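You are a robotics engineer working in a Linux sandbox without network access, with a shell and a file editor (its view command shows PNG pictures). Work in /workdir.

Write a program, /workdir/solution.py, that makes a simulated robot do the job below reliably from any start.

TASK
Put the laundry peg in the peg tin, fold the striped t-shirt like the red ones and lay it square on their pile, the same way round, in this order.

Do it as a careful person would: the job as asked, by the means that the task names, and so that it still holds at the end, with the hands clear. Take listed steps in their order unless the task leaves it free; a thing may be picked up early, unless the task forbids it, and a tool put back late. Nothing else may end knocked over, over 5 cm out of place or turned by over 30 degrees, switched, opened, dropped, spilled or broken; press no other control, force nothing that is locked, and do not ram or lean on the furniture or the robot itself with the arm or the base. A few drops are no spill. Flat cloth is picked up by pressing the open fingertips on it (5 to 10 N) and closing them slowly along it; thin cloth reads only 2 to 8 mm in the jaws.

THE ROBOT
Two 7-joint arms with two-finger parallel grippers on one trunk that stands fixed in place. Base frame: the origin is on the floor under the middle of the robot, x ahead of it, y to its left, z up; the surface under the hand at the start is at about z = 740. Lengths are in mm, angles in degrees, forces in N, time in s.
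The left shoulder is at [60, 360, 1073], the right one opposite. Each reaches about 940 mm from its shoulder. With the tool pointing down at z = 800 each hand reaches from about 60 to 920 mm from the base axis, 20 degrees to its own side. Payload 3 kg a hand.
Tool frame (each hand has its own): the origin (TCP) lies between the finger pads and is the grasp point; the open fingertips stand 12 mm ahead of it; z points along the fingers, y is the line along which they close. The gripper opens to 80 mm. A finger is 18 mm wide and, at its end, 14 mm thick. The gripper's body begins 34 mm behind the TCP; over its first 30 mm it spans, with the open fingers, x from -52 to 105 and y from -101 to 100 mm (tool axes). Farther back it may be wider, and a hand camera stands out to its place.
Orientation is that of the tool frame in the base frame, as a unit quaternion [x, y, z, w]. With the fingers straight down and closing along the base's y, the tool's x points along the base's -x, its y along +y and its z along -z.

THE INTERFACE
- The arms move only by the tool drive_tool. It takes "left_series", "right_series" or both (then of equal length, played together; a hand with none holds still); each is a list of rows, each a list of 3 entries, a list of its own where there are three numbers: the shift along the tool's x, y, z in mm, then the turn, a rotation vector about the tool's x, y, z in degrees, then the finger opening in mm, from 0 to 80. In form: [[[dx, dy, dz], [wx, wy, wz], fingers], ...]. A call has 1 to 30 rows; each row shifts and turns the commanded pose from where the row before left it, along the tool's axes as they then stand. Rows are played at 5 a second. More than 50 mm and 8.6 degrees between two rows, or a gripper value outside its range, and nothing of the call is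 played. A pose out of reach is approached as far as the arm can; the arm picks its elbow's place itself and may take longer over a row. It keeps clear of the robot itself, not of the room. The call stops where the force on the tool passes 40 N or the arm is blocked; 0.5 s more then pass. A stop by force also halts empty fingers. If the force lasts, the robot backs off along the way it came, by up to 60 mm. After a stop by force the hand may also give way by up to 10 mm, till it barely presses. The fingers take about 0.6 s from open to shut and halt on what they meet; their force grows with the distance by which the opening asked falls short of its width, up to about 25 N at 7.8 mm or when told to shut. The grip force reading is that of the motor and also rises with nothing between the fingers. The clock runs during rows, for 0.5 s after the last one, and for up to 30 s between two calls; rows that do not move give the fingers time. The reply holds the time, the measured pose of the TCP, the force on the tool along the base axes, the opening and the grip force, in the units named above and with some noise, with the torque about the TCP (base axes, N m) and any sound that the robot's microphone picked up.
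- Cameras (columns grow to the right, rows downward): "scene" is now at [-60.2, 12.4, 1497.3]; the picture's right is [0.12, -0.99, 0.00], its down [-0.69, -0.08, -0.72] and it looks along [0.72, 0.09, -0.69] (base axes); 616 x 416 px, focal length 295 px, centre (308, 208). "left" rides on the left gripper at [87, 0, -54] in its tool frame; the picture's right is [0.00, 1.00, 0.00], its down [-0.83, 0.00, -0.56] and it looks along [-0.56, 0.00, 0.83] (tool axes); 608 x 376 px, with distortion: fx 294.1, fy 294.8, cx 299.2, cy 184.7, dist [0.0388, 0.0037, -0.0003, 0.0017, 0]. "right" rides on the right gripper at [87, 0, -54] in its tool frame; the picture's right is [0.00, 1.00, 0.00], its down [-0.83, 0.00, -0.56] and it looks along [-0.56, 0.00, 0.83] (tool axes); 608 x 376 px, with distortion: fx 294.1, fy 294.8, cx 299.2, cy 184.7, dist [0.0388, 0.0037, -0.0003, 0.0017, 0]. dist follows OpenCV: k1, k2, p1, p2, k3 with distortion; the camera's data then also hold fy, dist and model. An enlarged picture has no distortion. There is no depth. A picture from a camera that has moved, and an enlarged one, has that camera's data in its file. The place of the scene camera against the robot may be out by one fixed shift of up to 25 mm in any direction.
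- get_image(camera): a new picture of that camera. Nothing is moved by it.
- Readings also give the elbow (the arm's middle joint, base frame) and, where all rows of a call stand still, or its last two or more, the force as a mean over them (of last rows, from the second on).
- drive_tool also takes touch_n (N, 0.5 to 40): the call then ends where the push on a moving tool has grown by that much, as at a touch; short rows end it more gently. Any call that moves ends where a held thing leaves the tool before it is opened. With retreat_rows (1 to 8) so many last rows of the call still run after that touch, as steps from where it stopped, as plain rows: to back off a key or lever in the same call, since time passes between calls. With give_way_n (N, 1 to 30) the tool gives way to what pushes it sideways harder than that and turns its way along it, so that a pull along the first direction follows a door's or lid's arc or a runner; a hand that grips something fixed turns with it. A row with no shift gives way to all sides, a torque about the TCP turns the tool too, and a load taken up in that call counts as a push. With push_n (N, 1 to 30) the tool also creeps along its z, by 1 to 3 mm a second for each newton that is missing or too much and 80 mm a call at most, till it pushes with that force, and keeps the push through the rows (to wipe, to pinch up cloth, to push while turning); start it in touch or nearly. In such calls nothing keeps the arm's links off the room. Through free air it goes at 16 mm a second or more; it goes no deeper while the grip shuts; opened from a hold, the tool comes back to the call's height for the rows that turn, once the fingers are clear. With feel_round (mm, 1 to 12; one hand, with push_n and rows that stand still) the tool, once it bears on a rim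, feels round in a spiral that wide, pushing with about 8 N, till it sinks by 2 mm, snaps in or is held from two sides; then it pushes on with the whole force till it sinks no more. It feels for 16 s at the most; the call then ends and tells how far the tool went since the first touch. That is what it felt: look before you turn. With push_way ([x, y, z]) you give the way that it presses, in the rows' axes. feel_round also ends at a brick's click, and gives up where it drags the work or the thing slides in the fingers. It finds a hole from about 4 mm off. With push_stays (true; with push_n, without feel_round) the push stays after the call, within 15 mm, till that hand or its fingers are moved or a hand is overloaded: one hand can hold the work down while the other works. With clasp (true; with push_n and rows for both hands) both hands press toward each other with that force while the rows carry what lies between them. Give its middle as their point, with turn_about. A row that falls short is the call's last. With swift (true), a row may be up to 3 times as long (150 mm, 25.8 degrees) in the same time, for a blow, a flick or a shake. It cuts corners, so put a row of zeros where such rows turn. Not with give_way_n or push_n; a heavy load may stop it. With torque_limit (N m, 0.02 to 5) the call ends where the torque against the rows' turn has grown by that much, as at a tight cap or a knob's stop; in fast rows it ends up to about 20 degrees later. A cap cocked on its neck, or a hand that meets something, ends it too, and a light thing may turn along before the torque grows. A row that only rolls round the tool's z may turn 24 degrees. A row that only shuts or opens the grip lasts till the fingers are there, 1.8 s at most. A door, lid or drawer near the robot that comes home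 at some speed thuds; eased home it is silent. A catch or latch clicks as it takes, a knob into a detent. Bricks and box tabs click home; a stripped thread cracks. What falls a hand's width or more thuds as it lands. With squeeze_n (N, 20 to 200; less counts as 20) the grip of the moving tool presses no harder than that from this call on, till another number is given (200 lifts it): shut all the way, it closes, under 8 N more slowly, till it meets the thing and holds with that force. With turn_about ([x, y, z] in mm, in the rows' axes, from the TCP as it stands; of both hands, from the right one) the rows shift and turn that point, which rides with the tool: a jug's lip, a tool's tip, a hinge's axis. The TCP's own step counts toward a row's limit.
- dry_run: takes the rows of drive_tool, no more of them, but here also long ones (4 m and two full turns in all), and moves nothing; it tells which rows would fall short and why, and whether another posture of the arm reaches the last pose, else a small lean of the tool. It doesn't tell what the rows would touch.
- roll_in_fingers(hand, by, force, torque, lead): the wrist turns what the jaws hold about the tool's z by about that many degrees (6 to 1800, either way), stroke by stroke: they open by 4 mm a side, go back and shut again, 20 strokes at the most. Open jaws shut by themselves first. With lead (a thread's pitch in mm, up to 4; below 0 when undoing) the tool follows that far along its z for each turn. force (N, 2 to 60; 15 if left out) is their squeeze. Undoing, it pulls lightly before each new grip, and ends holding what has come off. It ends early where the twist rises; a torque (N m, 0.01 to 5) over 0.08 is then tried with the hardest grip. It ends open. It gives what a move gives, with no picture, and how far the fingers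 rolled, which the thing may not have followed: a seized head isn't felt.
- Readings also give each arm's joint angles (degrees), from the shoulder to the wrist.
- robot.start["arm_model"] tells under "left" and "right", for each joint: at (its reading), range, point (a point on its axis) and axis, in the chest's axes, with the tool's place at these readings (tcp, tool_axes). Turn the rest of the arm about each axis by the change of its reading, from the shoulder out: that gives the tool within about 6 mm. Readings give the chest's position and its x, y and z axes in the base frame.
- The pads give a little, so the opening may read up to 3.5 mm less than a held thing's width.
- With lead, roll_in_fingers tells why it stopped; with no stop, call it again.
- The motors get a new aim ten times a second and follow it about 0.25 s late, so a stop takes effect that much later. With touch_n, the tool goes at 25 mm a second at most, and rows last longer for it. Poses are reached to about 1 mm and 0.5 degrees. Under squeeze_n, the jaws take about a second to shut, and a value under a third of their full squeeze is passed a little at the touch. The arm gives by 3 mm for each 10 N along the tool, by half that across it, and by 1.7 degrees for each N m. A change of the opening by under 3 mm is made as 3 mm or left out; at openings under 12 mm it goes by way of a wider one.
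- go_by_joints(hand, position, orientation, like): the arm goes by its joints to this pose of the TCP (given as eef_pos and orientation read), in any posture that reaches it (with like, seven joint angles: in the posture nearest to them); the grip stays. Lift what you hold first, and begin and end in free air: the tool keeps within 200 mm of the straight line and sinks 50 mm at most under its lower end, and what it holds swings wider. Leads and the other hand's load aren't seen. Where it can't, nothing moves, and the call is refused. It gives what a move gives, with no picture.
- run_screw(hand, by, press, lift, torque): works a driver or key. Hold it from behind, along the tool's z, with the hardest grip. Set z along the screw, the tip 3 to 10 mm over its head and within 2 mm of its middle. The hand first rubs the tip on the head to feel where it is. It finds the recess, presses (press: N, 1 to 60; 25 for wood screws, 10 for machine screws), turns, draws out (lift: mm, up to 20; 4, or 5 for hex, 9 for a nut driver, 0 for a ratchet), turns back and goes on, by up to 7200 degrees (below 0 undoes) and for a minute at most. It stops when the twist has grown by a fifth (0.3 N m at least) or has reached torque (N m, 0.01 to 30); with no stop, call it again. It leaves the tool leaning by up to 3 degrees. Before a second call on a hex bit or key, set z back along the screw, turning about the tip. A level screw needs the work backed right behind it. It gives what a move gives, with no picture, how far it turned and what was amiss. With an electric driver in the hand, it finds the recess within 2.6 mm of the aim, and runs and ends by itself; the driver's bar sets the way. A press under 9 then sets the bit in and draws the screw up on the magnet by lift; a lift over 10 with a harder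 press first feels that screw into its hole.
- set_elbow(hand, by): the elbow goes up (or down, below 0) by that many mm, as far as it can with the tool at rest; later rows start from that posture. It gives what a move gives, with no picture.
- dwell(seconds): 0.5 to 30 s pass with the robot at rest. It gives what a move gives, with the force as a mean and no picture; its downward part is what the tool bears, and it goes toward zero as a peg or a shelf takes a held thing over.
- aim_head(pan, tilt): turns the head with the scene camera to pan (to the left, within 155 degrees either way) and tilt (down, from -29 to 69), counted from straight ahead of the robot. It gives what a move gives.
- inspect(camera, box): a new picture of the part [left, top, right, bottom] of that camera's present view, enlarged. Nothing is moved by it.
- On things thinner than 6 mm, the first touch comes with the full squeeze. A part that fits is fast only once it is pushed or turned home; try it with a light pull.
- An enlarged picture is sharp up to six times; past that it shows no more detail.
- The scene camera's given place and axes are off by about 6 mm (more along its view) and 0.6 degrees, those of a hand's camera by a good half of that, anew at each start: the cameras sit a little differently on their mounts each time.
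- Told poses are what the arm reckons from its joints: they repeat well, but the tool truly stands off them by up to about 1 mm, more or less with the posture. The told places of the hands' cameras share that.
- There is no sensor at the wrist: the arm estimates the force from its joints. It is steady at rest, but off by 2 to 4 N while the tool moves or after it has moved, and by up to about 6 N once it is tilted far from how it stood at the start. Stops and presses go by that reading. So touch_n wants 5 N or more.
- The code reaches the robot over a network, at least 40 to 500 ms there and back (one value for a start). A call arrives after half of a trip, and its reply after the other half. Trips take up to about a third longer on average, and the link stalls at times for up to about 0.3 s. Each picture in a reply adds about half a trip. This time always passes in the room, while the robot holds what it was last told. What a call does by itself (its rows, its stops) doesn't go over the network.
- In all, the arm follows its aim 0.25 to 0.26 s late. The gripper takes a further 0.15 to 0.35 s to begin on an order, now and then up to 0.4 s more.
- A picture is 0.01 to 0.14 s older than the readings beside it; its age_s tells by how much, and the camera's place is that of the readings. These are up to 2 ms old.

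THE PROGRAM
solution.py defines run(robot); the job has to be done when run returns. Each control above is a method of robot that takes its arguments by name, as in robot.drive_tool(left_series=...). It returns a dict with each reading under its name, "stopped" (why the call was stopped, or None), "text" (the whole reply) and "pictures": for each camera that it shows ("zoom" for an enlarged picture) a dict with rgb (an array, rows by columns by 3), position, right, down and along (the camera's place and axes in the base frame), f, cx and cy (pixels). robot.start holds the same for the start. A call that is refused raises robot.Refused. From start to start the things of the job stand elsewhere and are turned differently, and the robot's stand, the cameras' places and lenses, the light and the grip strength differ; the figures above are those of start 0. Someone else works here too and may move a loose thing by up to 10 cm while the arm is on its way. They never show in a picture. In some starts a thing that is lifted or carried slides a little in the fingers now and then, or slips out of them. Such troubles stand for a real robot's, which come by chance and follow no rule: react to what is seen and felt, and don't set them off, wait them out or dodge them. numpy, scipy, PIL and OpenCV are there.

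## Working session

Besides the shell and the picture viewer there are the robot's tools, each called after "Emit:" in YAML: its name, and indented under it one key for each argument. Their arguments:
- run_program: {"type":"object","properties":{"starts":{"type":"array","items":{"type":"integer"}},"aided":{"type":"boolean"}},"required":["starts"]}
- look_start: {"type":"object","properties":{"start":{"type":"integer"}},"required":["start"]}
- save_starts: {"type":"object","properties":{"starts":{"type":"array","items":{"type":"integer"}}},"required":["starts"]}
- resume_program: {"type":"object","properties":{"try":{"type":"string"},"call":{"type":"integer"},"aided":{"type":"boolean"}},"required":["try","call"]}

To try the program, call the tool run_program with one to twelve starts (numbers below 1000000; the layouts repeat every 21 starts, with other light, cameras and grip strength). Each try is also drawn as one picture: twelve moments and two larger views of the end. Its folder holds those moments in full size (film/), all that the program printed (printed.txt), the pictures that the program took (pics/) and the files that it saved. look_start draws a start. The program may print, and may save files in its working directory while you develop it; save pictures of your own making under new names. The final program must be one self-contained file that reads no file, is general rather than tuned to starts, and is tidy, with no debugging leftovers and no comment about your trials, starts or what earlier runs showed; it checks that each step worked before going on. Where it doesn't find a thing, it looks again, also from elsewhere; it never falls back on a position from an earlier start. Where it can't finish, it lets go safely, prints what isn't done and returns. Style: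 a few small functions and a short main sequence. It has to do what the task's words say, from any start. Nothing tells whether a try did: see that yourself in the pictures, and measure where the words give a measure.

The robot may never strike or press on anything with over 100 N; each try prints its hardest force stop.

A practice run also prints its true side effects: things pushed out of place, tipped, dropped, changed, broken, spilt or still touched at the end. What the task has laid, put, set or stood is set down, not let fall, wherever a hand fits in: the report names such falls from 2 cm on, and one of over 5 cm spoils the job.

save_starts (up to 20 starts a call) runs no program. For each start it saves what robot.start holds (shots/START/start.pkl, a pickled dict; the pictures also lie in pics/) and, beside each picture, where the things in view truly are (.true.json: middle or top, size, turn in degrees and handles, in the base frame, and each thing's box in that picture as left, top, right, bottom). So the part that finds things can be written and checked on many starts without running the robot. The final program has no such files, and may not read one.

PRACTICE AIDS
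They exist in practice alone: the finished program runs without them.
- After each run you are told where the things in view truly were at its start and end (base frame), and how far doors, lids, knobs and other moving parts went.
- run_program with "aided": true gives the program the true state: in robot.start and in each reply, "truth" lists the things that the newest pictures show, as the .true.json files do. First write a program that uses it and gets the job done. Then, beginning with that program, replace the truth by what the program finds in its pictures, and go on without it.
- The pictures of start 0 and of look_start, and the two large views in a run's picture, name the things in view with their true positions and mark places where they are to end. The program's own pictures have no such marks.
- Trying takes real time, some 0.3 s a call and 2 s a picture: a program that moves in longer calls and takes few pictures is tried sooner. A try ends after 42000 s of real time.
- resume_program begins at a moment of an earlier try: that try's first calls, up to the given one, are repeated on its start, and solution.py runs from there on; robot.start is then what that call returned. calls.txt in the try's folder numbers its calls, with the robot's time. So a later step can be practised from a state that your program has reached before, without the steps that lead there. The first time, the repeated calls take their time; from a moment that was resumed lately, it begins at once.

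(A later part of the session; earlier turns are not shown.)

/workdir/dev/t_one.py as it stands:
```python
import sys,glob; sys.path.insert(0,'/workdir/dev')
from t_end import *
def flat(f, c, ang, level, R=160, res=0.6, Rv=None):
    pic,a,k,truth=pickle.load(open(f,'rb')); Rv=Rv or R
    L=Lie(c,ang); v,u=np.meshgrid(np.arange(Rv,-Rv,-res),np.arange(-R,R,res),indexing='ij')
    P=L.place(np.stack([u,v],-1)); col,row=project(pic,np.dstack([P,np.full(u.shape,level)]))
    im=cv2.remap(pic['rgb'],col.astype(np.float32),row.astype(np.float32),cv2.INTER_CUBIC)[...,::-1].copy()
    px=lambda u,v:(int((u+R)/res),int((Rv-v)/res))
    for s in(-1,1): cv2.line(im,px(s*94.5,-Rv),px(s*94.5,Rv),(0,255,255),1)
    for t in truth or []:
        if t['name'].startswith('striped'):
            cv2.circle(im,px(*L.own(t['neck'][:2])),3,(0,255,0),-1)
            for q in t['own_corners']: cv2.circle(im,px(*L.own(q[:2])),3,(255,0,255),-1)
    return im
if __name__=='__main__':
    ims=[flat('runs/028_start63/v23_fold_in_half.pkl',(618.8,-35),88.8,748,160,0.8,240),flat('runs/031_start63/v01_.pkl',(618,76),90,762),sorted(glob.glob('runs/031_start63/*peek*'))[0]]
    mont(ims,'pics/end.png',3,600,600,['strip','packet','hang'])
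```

View /workdir/pics/end.png

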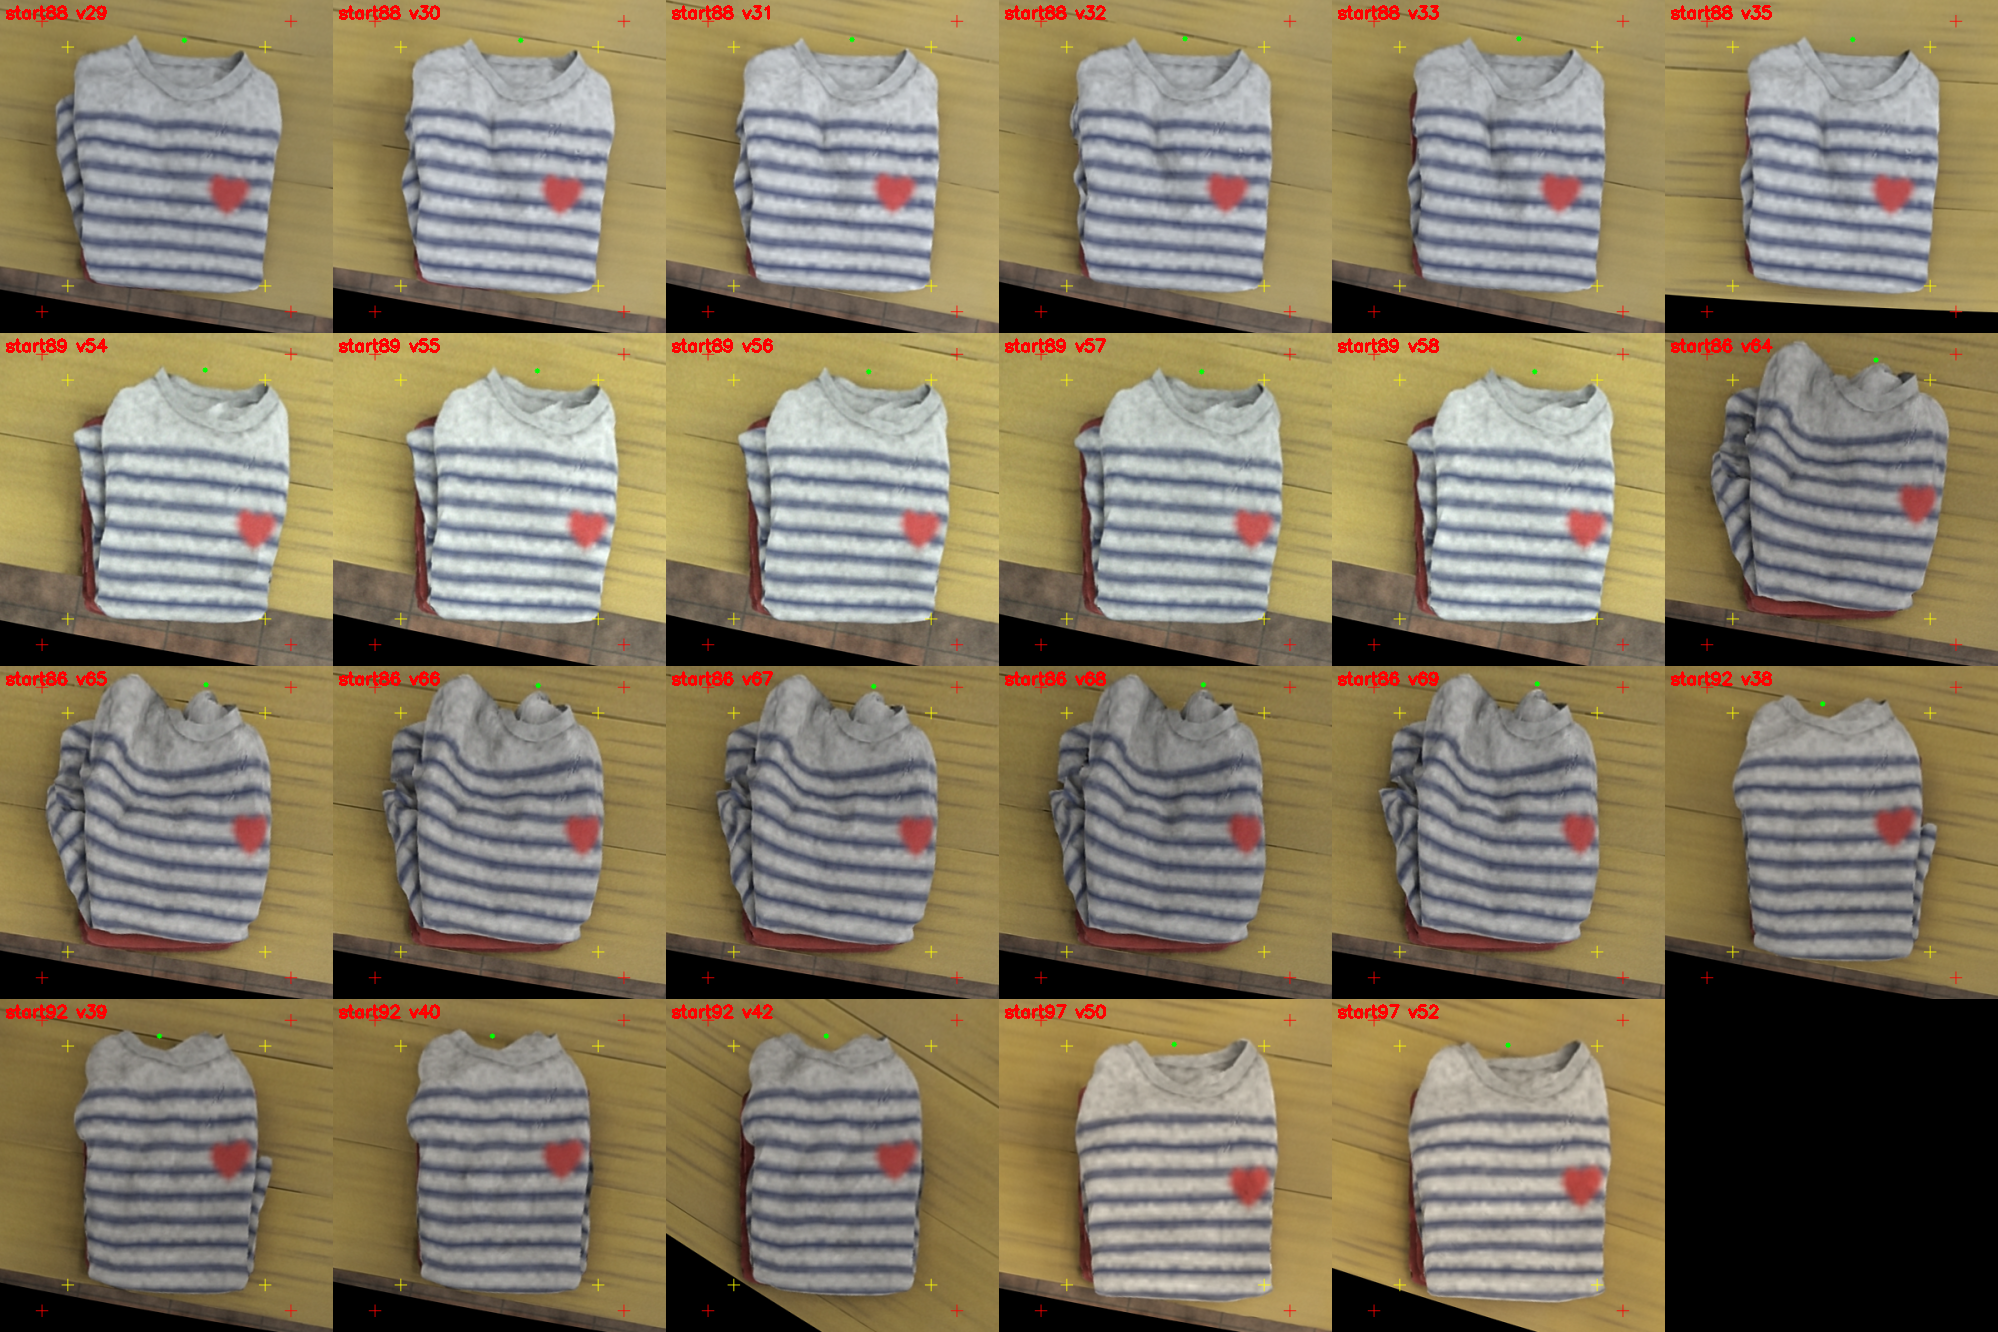

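```bash
cd /workdir && cat dev/t_ang.py; python3 dev/t_ang.py 'runs/034_start*'; grep -n -B2 -A28 "> carry_to_pile" runs/034_start89/log.txt | cut -c1-260
```

```text
import sys,glob,re; sys.path.insert(0,'/workdir/dev')
from t_one import *
def view(f):
    pic,a,k,truth=pickle.load(open(f,'rb')); return View(pic,*a,**k),truth
def sang(v,m,L,ub,vb):
    own=L.own(np.stack([v.x,v.y],-1)); sel=m&(own[...,0]>ub[0])&(own[...,0]<ub[1])&(own[...,1]>vb[0])&(own[...,1]<vb[1])
    return wrap(np.degrees(np.angle(v.stripes(m)[sel].mean()))/2-L.angle,180)
ims,labs=[],[]
for d in sorted(glob.glob(sys.argv[1])):
    fs=sorted(glob.glob(d+'/*fold_in_half.pkl')); ps=sorted(glob.glob(d+'/*lay_on_pile.pkl')); es=sorted(glob.glob(d+'/*packet_on_pile.pkl'))
    if not(fs and ps and es): continue
    v,t=view(fs[-1]); m=v.shirt(); s=outline_of(v.points(m),90); L=Lie(s.centre,s.angle)
    a=[sang(v,m,L,ub,(-190,-20)) for ub in((-85,-45),(-12,12),(45,85))]
    T=[x for x in t if x['name'].startswith('striped')][0]; hc=L.own(np.array(T['own_corners'])[:2,:2]); hc=hc[np.argsort(hc[:,0])]
    v2,t2=view(ps[-1]); m2=v2.shirt(); p=outline_of(v2.points(m2),90); L2=Lie(p.centre,s.angle)
    b=sang(v2,m2,L2,(-70,70),(-85,30))
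    T=[x for x in t2 if x['name'].startswith('striped')][0]; hc2=L.own(np.array(T['own_corners'])[:2,:2]); hc2=hc2[np.argsort(hc2[:,0])]
    own=L2.own(v2.points(m2)); cr=[own[np.abs(own[:,0]-u)<6,1].min() for u in(-65,65)]
    v3,t3=view(es[0]); m3=v3.shirt(); e=outline_of(v3.points(m3),10); c=sang(v3,m3,Lie(e.centre,10),(-70,70),(-85,30))
    print(d[5:],'strip %.1f stripes near/mid/far'%s.angle,np.round(a,1),'| top %.1f crease %.1f'%(b,np.degrees((cr[1]-cr[0])/130)),'| pile %.1f'%c,'hem',hc.round().tolist(),'->',hc2.round().tolist())
    ims+=[flat(fs[-1],s.centre,s.angle,748,130,1,230),flat(ps[-1],p.centre,s.angle,762,130,0.8,140),end(es[0],R=150)]; labs+=[d[9:],'','']
mont(ims,'pics/end.png',6,320,340,labs)
034_start86 strip 90.3 stripes near/mid/far [12.2 46.1 -4.8] | top 1.2 crease 5.8 | pile -13.7 hem [[-42.0, -180.0], [41.0, -194.0]] -> [[-34.0, 136.0], [50.0, 161.0]]
034_start88 strip 90.3 stripes near/mid/far [ 1.2 -7.7 -1.8] | top 2.4 crease 3.2 | pile -7.3 hem [[-13.0, -197.0], [33.0, -206.0]] -> [[-16.0, 189.0], [41.0, 196.0]]
034_start89 strip 91.6 stripes near/mid/far [ 7.2  4.6 12. ] | top 1.0 crease 3.7 | pile -4.9 hem [[-41.0, -185.0], [45.0, -209.0]] -> [[-46.0, 160.0], [48.0, 192.0]]
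034_start92 strip 94.6 stripes near/mid/far [  0.7  22.3 -17.1] | top 3.5 crease 1.6 | pile -0.1 hem [[-31.0, -186.0], [11.0, -169.0]] -> [[-36.0, 126.0], [7.0, 134.0]]
034_start97 strip 90.7 stripes near/mid/far [ 4.1 -1.8  0.9] | top -2.3 crease 0.2 | pile 1.5 hem [[-38.0, -195.0], [46.0, -198.0]] -> [[-43.0, 172.0], [56.0, 181.0]]
466-    truth (635.00,17.00,754.00) ((679.00,116.00,754.00),(586.00,81.00,758.00),(649.00,44.00,744.00),(704.00,53.00,749.00)) neck (617.00,135.00,742.00) open 0.26 top 783.00 {c:((566.00,-89.00,759.00),(727.00,-71.00,754.00),(714.00,113.00,752.00),(537.00,106
467-    view v53_lay_on_pile
468:  > carry_to_pile . . [..]
469-    < outline_of ([637.6, 26.2],214.39,172.25,98.13)
470-    > pinch_right_end . . [..] ([637.6, 26.2],214.39,172.25,98.13) left <function carry_to_pile.<locals>.<lambda> at 0x7f1f5d29bc40> 26 19
471-      #241 t520.2 r11537 swift L[380,520,1097] F[0,-1,0] w79.8 g0 q[-54,-39,24,148,16,69,-41] R[380,-520,1100] F[1,1,0] w79.8 g0 q[-23,-36,-3,148,-2,67,-25] 
472-      #242 t523.1 r11544 swift L[722,63,881] F[0,1,1] w79.8 g0 q[-9,52,44,85,-40,56,-130] R[573,-212,881] F[-1,1,0] w79.8 g0 q[15,13,-1,142,-23,6,30] 
473-      #243 t525.3 r11557 swift L[724,-68,772] F[0,0,1] w40.8 g0 q[9,78,47,54,-53,62,-124] R[574,-82,772] F[1,1,0] w40.8 g0 q[42,36,-15,128,-25,-1,49] 
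474-      #244 t528.6 r11660 push_n L[722,-47,758] F[0,-3,3] w2.9 g38 q[6,76,46,59,-53,59,-123] R[577,-60,760] F[-2,-1,5] w5.5 g38 q[43,39,-14,124,-23,-1,50] 
475-    < pinch_right_end {l:[720.6, -46.5],r:[571.3, -61.9]}
476-    #245 t534.0 r11948 L[765,-168,1009] F[1,0,0] w2.6 g38 q[28,59,25,51,-60,49,-10] R[793,-315,1007] F[1,1,0] w4.7 g37 q[-23,29,27,100,25,31,-126] 
477-      truth (793.00,-243.00,901.00) ((775.00,-156.00,822.00),(781.00,-308.00,838.00),(812.00,-227.00,843.00),(797.00,-153.00,848.00)) neck (826.00,-244.00,770.00) open 0.10 top 1013.00 {c:((766.00,-330.00,828.00),(827.00,-329.00,820.00),(801.00,-141.00,848
478-    #247 t537.3 r12152 L[546,-210,813] F[2,0,1] w2.6 g38 q[29,57,32,80,-58,52,5] R[574,-359,812] F[2,1,0] w4.7 g39 q[-43,28,41,138,44,10,-154] 
479-      truth (656.00,-277.00,797.00) ((704.00,-175.00,792.00),(711.00,-338.00,789.00),(723.00,-258.00,810.00),(708.00,-171.00,806.00)) neck (788.00,-270.00,778.00) open 0.29 top 824.00 {c:((580.00,-373.00,785.00),(774.00,-358.00,780.00),(792.00,-227.00,788.
480-    #249 t539.5 r12212 L[516,-215,924] F[1,-1,-1] w24.7 g0 q[21,51,44,77,-36,66,-11] R[544,-362,925] F[1,1,-2] w24.7 g0 q[-41,6,36,135,21,47,-121] 
481-    #250 t540.7 r12217 swift L[516,-85,985] F[0,-1,1] w24.7 g0 q[-3,32,55,103,-29,60,-17] R[543,-493,983] F[0,0,-2] w24.7 g0 q[-49,5,29,126,17,62,-130] 
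482-    #251 t543.1 r12223 swift L[379,520,1102] F[0,-1,0] w79.8 g0 q[-48,-38,18,148,12,69,-37] R[380,-519,1100] F[-2,2,1] w80.1 g0 q[-62,-42,31,147,21,71,-45] 
483-    #252 t544.8 r12227 hand position orientation like 
484-> square_up . .
485-  > packet_on_pile . .
486-    #253 t547.2 r12235 swift L[471,362,1019] F[0,0,1] w79.8 g0 q[-31,-23,30,148,14,53,-56] R[640,-264,1071] F[0,0,0] w80.1 g0 q[-13,15,24,98,-4,79,12] 
487-      truth (653.00,-279.00,797.00) ((703.00,-176.00,792.00),(706.00,-340.00,789.00),(720.00,-262.00,810.00),(707.00,-173.00,806.00)) neck (783.00,-278.00,775.00) open 0.29 top 823.00 {c:((560.00,-369.00,797.00),(768.00,-364.00,780.00),(762.00,-212.00,792.
488-      view v54_packet_on_pile
489-    reds [([654, -263], 10), ([654, -254], 7)]
490-  < packet_on_pile [..]
491-  < sticking_out (1,35.23,117.29,101.56)
492-  > tuck_in . Lie([652.4, -266.0],10.5) 1 35.23 117.29 101.56
493-    #255 t549.7 r12243 swift R[714,-402,817] F[-1,1,0] w29.9 g0 q[-28,42,26,102,-26,42,-88] 
494-    #256 t553.2 r12287 R[713,-397,796] F[-1,1,-1] w29.9 g0 q[-26,44,25,101,-27,41,-88] 
495-    #257 t554.5 r12290 swift R[712,-399,917] F[-1,1,0] w29.9 g0 q[-30,32,30,102,-20,51,-92] 
496-  > packet_on_pile . .
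```

```bash
cd /workdir && python3 dev/t_ang.py 'runs/028_start*'; cp pics/end.png pics/end028.png; python3 dev/t_ang.py 'runs/034_start*' >/dev/null
```

```text
028_start63 strip 88.8 stripes near/mid/far [-1.8  4.5  0.7] | top -6.0 crease 0.3 | pile -5.7 hem [[-52.0, -202.0], [41.0, -197.0]] -> [[-57.0, 181.0], [53.0, 160.0]]
028_start66 strip 92.2 stripes near/mid/far [-2.4 -1.6  9.5] | top 4.5 crease 7.4 | pile -7.1 hem [[-27.0, -184.0], [74.0, -198.0]] -> [[-33.0, 140.0], [70.0, 161.0]]
028_start69 strip 91.5 stripes near/mid/far [-8.5 -1.  -4.2] | top -0.4 crease 0.3 | pile -1.1 hem [[-47.0, -213.0], [48.0, -206.0]] -> [[-51.0, 189.0], [64.0, 187.0]]
028_start72 strip 91.2 stripes near/mid/far [ 3.2  6.5 -2.5] | top 4.8 crease 7.7 | pile -1.2 hem [[-52.0, -202.0], [45.0, -195.0]] -> [[-53.0, 175.0], [55.0, 183.0]]
028_start73 strip 89.6 stripes near/mid/far [ 4.2 -4.5 -2. ] | top 1.0 crease 1.3 | pile -9.8 hem [[-19.0, -200.0], [40.0, -207.0]] -> [[-33.0, 184.0], [44.0, 198.0]]
028_start74 strip 90.0 stripes near/mid/far [ 2.6  1.1 -1.2] | top -3.3 crease 0.9 | pile -11.5 hem [[-41.0, -210.0], [64.0, -203.0]] -> [[-45.0, 177.0], [74.0, 175.0]]
028_start77 strip 91.5 stripes near/mid/far [ 3.7 -7.8 -5.2] | top 4.0 crease 1.3 | pile -6.2 hem [[-29.0, -200.0], [35.0, -205.0]] -> [[-34.0, 168.0], [36.0, 186.0]]
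028_start79 strip 90.9 stripes near/mid/far [  9.4 -59.5 -29.9] | top -7.5 crease -6.2 | pile 1.9 hem [[-53.0, 220.0], [44.0, 208.0]] -> [[-44.0, 231.0], [46.0, 208.0]]
028_start82 strip 87.8 stripes near/mid/far [11. -2. -1.] | top 0.4 crease 0.4 | pile -3.8 hem [[-15.0, -195.0], [39.0, -214.0]] -> [[-17.0, 192.0], [43.0, 208.0]]
028_start83 strip 90.0 stripes near/mid/far [ 3.7 13.4  3.2] | top -2.4 crease 0.0 | pile -8.0 hem [[-28.0, -195.0], [53.0, -202.0]] -> [[-34.0, 159.0], [59.0, 172.0]]
```

View /workdir/pics/end028.png

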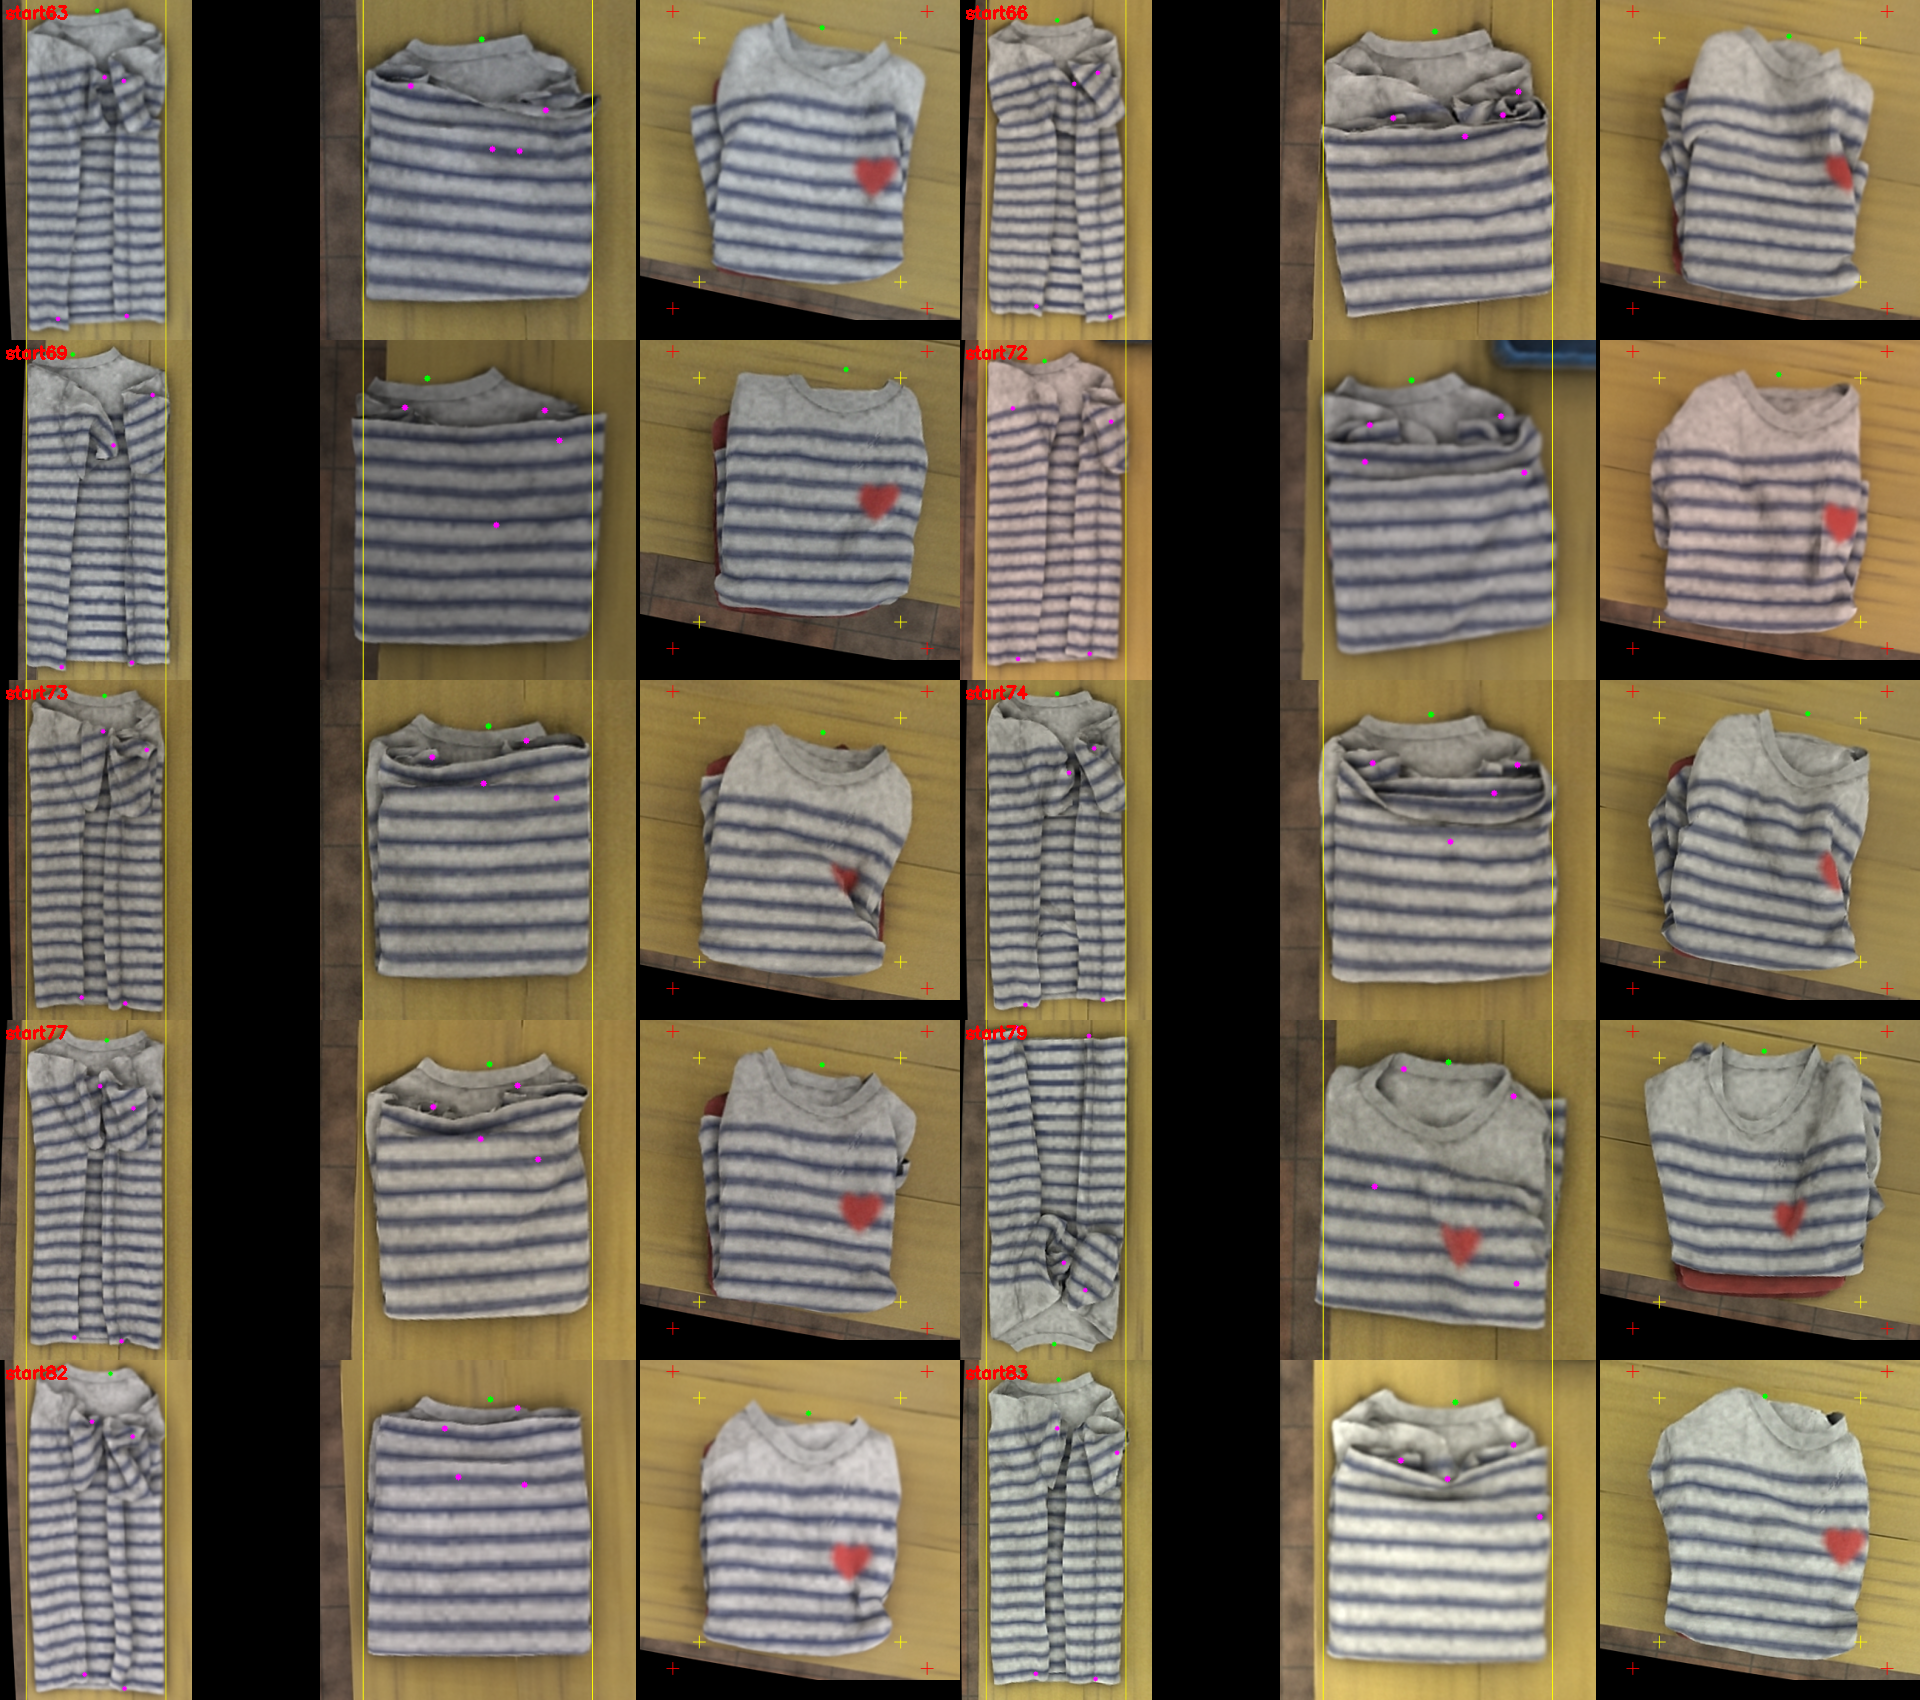

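View /workdir/pics/end.png

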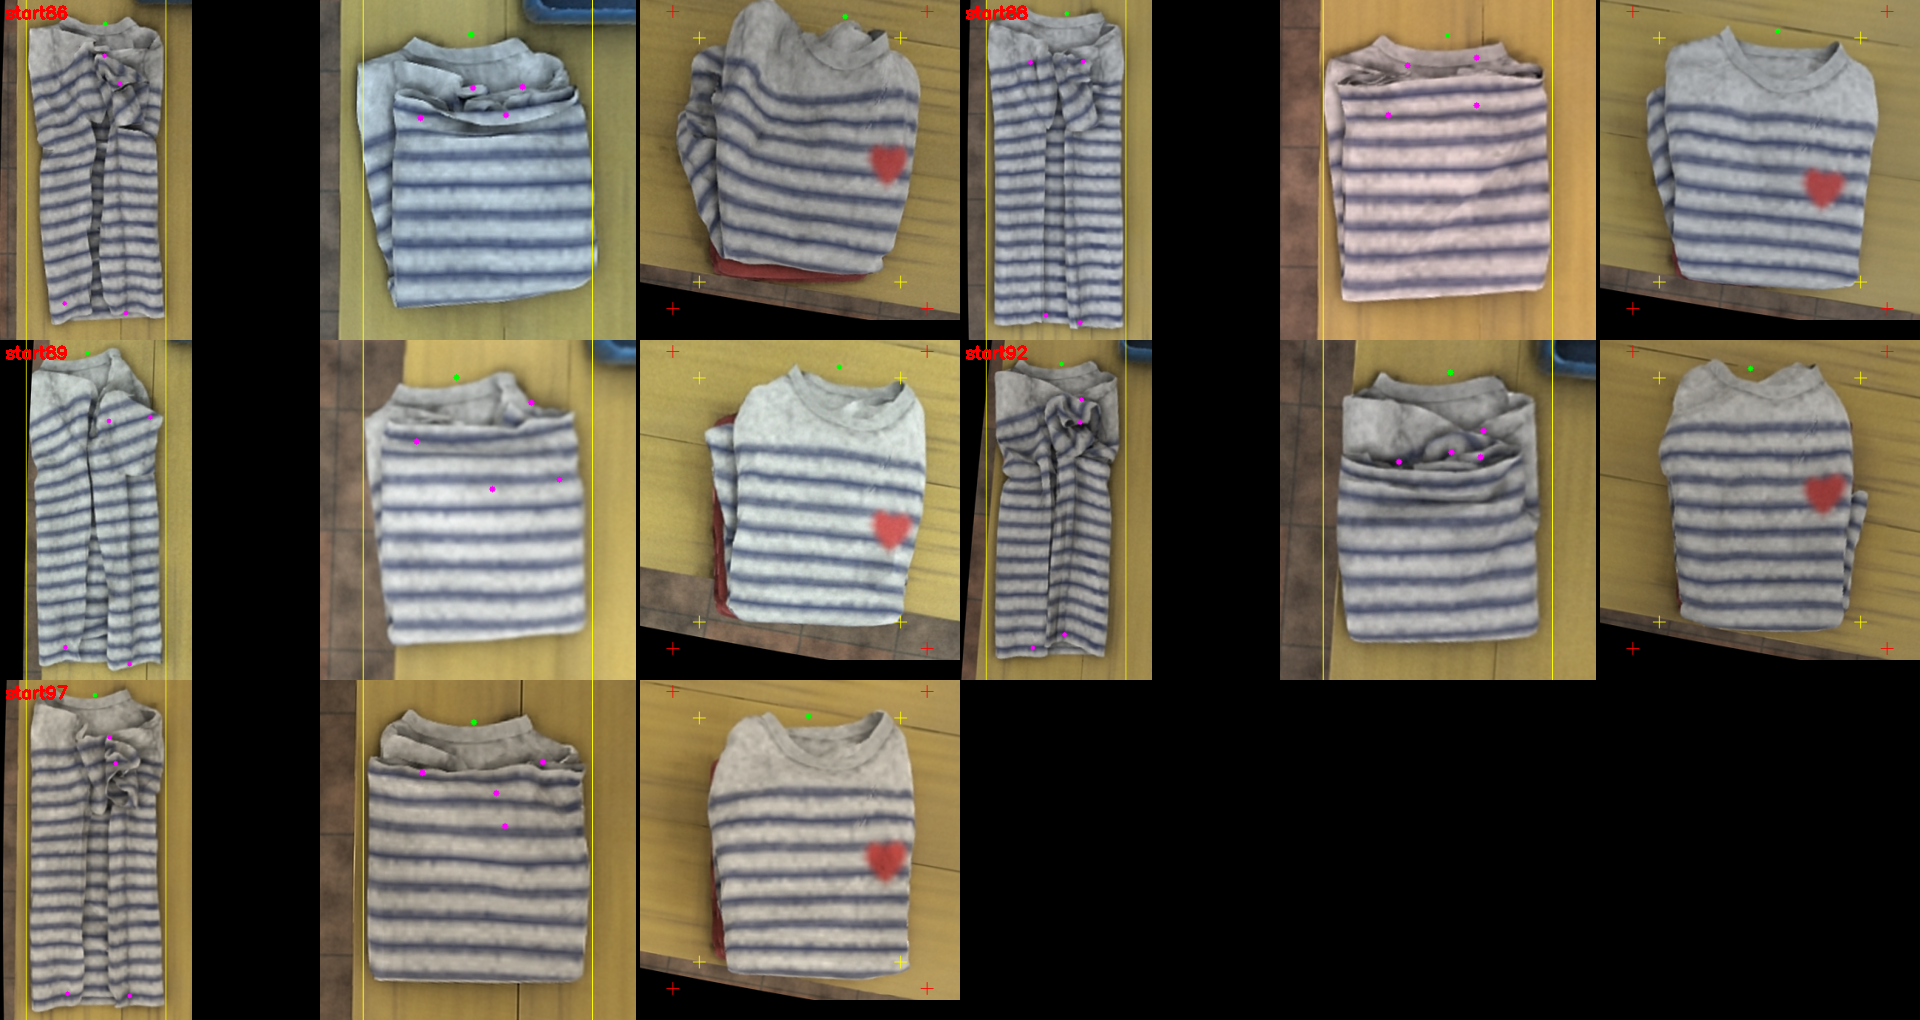

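```bash
cd /workdir && grep -n -B16 -A12 "passed its limit" runs/034_start97/log.txt | grep -v truth | head -50 | cut -c1-250; echo; grep -n -B42 -A6 "passed its limit" runs/034_start86/log.txt | grep -v "truth" | head -60 | cut -c1-250; grep -c SHORT runs/034_start*/log.txt; grep -h SHORT runs/034_start*/log.txt | cut -c1-200 | head -40
```

```text
71-    < find_box ([752.7, 352.2],138.00,93.00,0.00)
72-  < peg_in_tin True
73-> make_room . .
74-  > find_pile . .
75-    #38 t58.1 r232 swift L[470,496,1020] F[0,0,0] w80.1 g0 q[2,-17,-20,144,-8,52,-58] R[766,-328,1081] F[-1,-2,-1] w80.1 g0 q[2,34,0,67,0,84,2] 
77-      view v12_find_pile
78-    reds [([813, -328], 16), ([812, -320], 13)]
79-    < find_box ([804.3, -334.0],228.08,184.64,16.26)
80-    < collar_heading 16.26
81-  < find_pile ([806.6, -333.3],229.00,189.00,16.26)
82-  > draw_pile . . [806.6, -460.0]
83-    > slide . Aim([806.6, -333.3, 752.0]) Aim([806.6, -460.0, 752.0])
84-      #40 t61.3 r243 swift R[808,-334,796] F[-2,-1,0] w80.1 g0 q[1,56,2,73,-2,51,-13] 
85-      #41 t63.3 r252 push_n R[808,-334,788] F[-3,-1,6] w80.1 g0 q[1,57,2,72,-2,50,-13] 
86-      #42 t64.7 r261 push_n R[808,-334,787] F[-7,-1,14] w80.1 g0 q[1,58,2,72,-2,51,-13] 
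87:      #43 t66.1 r272 push_n R[809,-356,788] F[-4,-1,6] w79.8 g0 q[-1,57,2,72,-2,50,-14] stopped in row 3 (right hand): the force on the tool passed its limit at 40 N (the readings are from after the stop); the commanded pose is now the measured on
88:      !  slide stopped in row 3 (right hand): the force on the tool passed its limit at 40 N (the readings are from after the stop); the commanded pose is now the measured one
89:    !  draw_pile stopped in row 3 (right hand): the force on the tool passed its limit at 40 N (the readings are from after the stop); the commanded pose is now the measured one
90:  !  make_room stopped in row 3 (right hand): the force on the tool passed its limit at 40 N (the readings are from after the stop); the commanded pose is now the measured one
91-> let_go . .
92-  #44 t67.4 r281 L[471,496,1080] F[1,0,-2] w80.1 g0 q[1,-21,-18,139,-8,62,-57] R[808,-354,846] F[-1,-1,0] w80.1 g0 q[-1,51,2,74,-2,54,-14] 
93-  #45 t69.5 r288 swift L[470,496,1020] F[0,0,-1] w80.1 g0 q[2,-17,-19,144,-8,52,-58] R[471,-405,1020] F[-2,-1,0] w80.1 g0 q[-9,-20,3,148,2,52,-53] 
94-> covers_pile . .
95-  #46 t71.4 r293 swift L[470,497,1020] F[0,0,-1] w80.1 g0 q[2,-17,-20,144,-7,52,-58] R[758,-334,1076] F[-2,-2,-1] w80.1 g0 q[-3,33,7,70,-3,84,4] 
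97-    view v13_covers_pile
98-  reds [([815, -347], 15), ([814, -337], 12)]
99-< covers_pile False
100-> make_room . .
101-  > find_pile . .
102-    #48 t73.0 r299 swift L[470,496,1020] F[0,0,-1] w80.1 g0 q[2,-17,-20,144,-7,52,-58] R[758,-334,1079] F[-1,0,0] w80.1 g0 q[-3,32,7,71,-4,82,4] 

589-  < sticking_out (-1,25.87,105.42,92.21)
590-  > tuck_in . Lie([642.7, -242.5],9.7) -1 25.87 105.42 92.21
591-    #320 t688.4 r14387 swift R[646,-107,817] F[-1,3,-2] w29.6 g0 q[-6,42,31,106,-31,42,-57] 
592-    #321 t691.1 r14419 R[646,-111,798] F[-2,1,-2] w29.6 g0 q[-5,43,30,105,-32,40,-57] 
593-    #322 t692.3 r14422 swift R[647,-111,916] F[-1,1,-3] w29.6 g0 q[-10,31,37,106,-23,50,-62] 
594-  > packet_on_pile . .
595-    #323 t694.3 r14428 swift L[470,409,1020] F[-3,-1,-1] w79.9 g0 q[0,-20,-7,148,-3,52,-49] R[632,-242,1071] F[-1,2,-2] w79.9 g0 q[-10,14,23,100,-3,79,14] 
597-      view v69_packet_on_pile
598-    reds [([644, -253], 9), ([644, -241], 6)]
599-  < packet_on_pile [..]
600-  < outline_of ([665.7, -244.7],241.26,209.71,1.85)
601-  < overhang 41.63
602-< square_up False
603-> covers_pile . .
604-  #325 t695.6 r14433 swift L[469,408,1020] F[-2,0,-1] w79.9 g0 q[0,-20,-7,148,-3,52,-50] R[632,-243,1069] F[0,0,-1] w79.9 g0 q[-10,14,23,100,-3,79,14] 
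606-    view v70_covers_pile
607-  reds [([644, -253], 9), ([644, -241], 6)]
608-< covers_pile True
609-> move_shirt . . 38.39
610-  > pinch_corner . .
611-    #327 t697.2 r14440 swift L[469,409,1020] F[-2,0,-2] w79.9 g0 q[0,-20,-7,148,-3,52,-50] R[627,-41,1203] F[-1,0,-2] w79.9 g0 q[10,28,28,62,-8,101,34] 
613-      view v71_pinch_corner
614-    #329 t698.5 r14445 swift L[471,408,1020] F[-3,0,0] w79.9 g0 q[0,-19,-6,147,-3,52,-49] 
615-    #330 t700.9 r14467 swift R[579,-199,808] F[-2,0,-2] w35.9 g0 q[-5,28,20,127,-21,28,2] 
616-    #331 t706.9 r14631 push_n R[580,-200,802] F[-1,0,7] w4.4 g40 q[-5,28,20,127,-21,27,2] 
617-  < pinch_corner right
618-  #332 t712.8 r14776 R[680,39,806] F[-2,0,-1] w4.1 g40 q[11,58,30,76,-32,54,-42] 
619-  #333 t714.7 r14818 R[680,39,916] F[-1,0,-2] w32.2 g0 q[9,49,34,76,-28,63,-44] 
620-> make_room . .
621-  > find_pile . .
622-    #334 t716.8 r14832 swift L[470,409,1020] F[0,-1,0] w79.9 g0 q[0,-20,-7,148,-3,52,-50] R[633,-242,1072] F[-1,1,-2] w79.9 g0 q[-8,14,21,99,-3,79,14] 
624-      view v72_find_pile
625-    reds [([644, -253], 9), ([644, -241], 6)]
626-    < find_box ([637.7, -250.0],221.57,183.10,8.97)
627-  < find_pile ([643.3, -249.1],229.00,189.00,8.97)
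628-  > draw_pile . . [771.1, -460.0]
629-    > slide . Aim([643.3, -249.1, 752.0]) Aim([771.1, -460.0, 752.0])
630-      #336 t718.6 r14839 swift R[642,-250,797] F[-2,1,-1] w79.9 g0 q[-6,34,17,117,-18,32,14] 
631:      #337 t720.0 r14847 push_n R[642,-251,792] F[-3,1,0] w79.9 g0 q[-6,35,16,116,-18,31,14] stopped in row 4 (right hand): the force on the tool passed its limit at 40 N (the readings are from after the stop); the commanded pose is now the measu
632:      !  slide stopped in row 4 (right hand): the force on the tool passed its limit at 40 N (the readings are from after the stop); the commanded pose is now the measured one
633:    !  draw_pile stopped in row 4 (right hand): the force on the tool passed its limit at 40 N (the readings are from after the stop); the commanded pose is now the measured one
634:  !  make_room stopped in row 4 (right hand): the force on the tool passed its limit at 40 N (the readings are from after the stop); the commanded pose is now the measured one
635-> let_go . .
636-  #338 t721.2 r14853 L[470,409,1080] F[-1,-1,-2] w79.9 g0 q[0,-24,-6,142,-3,62,-50] R[642,-250,851] F[-2,2,-2] w79.9 g0 q[-8,27,19,118,-14,37,11] 
637-  #339 t723.0 r14858 swift L[470,408,1020] F[-1,0,-2] w79.9 g0 q[0,-20,-7,148,-3,52,-50] R[470,-492,1020] F[-1,2,-2] w79.9 g0 q[-30,-17,12,144,4,52,-66] 
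638-> covers_pile . .
639-  #340 t724.6 r14862 swift L[470,409,1020] F[-1,2,-1] w79.9 g0 q[0,-20,-7,148,-3,52,-49] R[633,-248,1069] F[-1,0,-2] w79.9 g0 q[-17,15,30,100,-5,79,15] 
runs/034_start100/log.txt:1
runs/034_start101/log.txt:0
runs/034_start85/log.txt:0
runs/034_start86/log.txt:2
runs/034_start88/log.txt:2
runs/034_start89/log.txt:2
runs/034_start90/log.txt:1
runs/034_start91/log.txt:1
runs/034_start92/log.txt:3
runs/034_start96/log.txt:1
runs/034_start97/log.txt:2
runs/034_start99/log.txt:0
      SHORT right 11 0 [778.2, -456.1, 898.2] 
      SHORT right 10 1 [643.5, -242.8, 897.7] 
      SHORT right 10 0 [771.8, -455.4, 896.7] 
      SHORT right 9 0 [688.0, -456.4, 896.6] 
      SHORT right 8 0 [639.6, -243.9, 896.7] 
      SHORT right 9 0 [652.3, -265.0, 897.0] 
      SHORT right 9 0 [786.2, -536.8, 897.2] 
      SHORT right 9 0 [757.0, -455.8, 897.0] 
      SHORT right 10 0 [743.6, -455.3, 897.3] 
    SHORT right 249 53 [599.8, -81.6, 762.0]  row 1 (row 1: the arm would meet the other arm; short by 42.0 mm and 12.0 degrees)
    SHORT right 233 53 [599.8, -81.6, 762.0]  row 1 (row 1: the arm would meet the other arm; short by 53.0 mm and 13.0 degrees)
      SHORT right 8 0 [645.0, -307.1, 896.9] 
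    SHORT left 8 0 [671.6, -3.8, 1215.0] 
      SHORT right 11 1 [809.6, -455.8, 896.8] 
      SHORT right 10 1 [646.3, -242.4, 897.0] 
```

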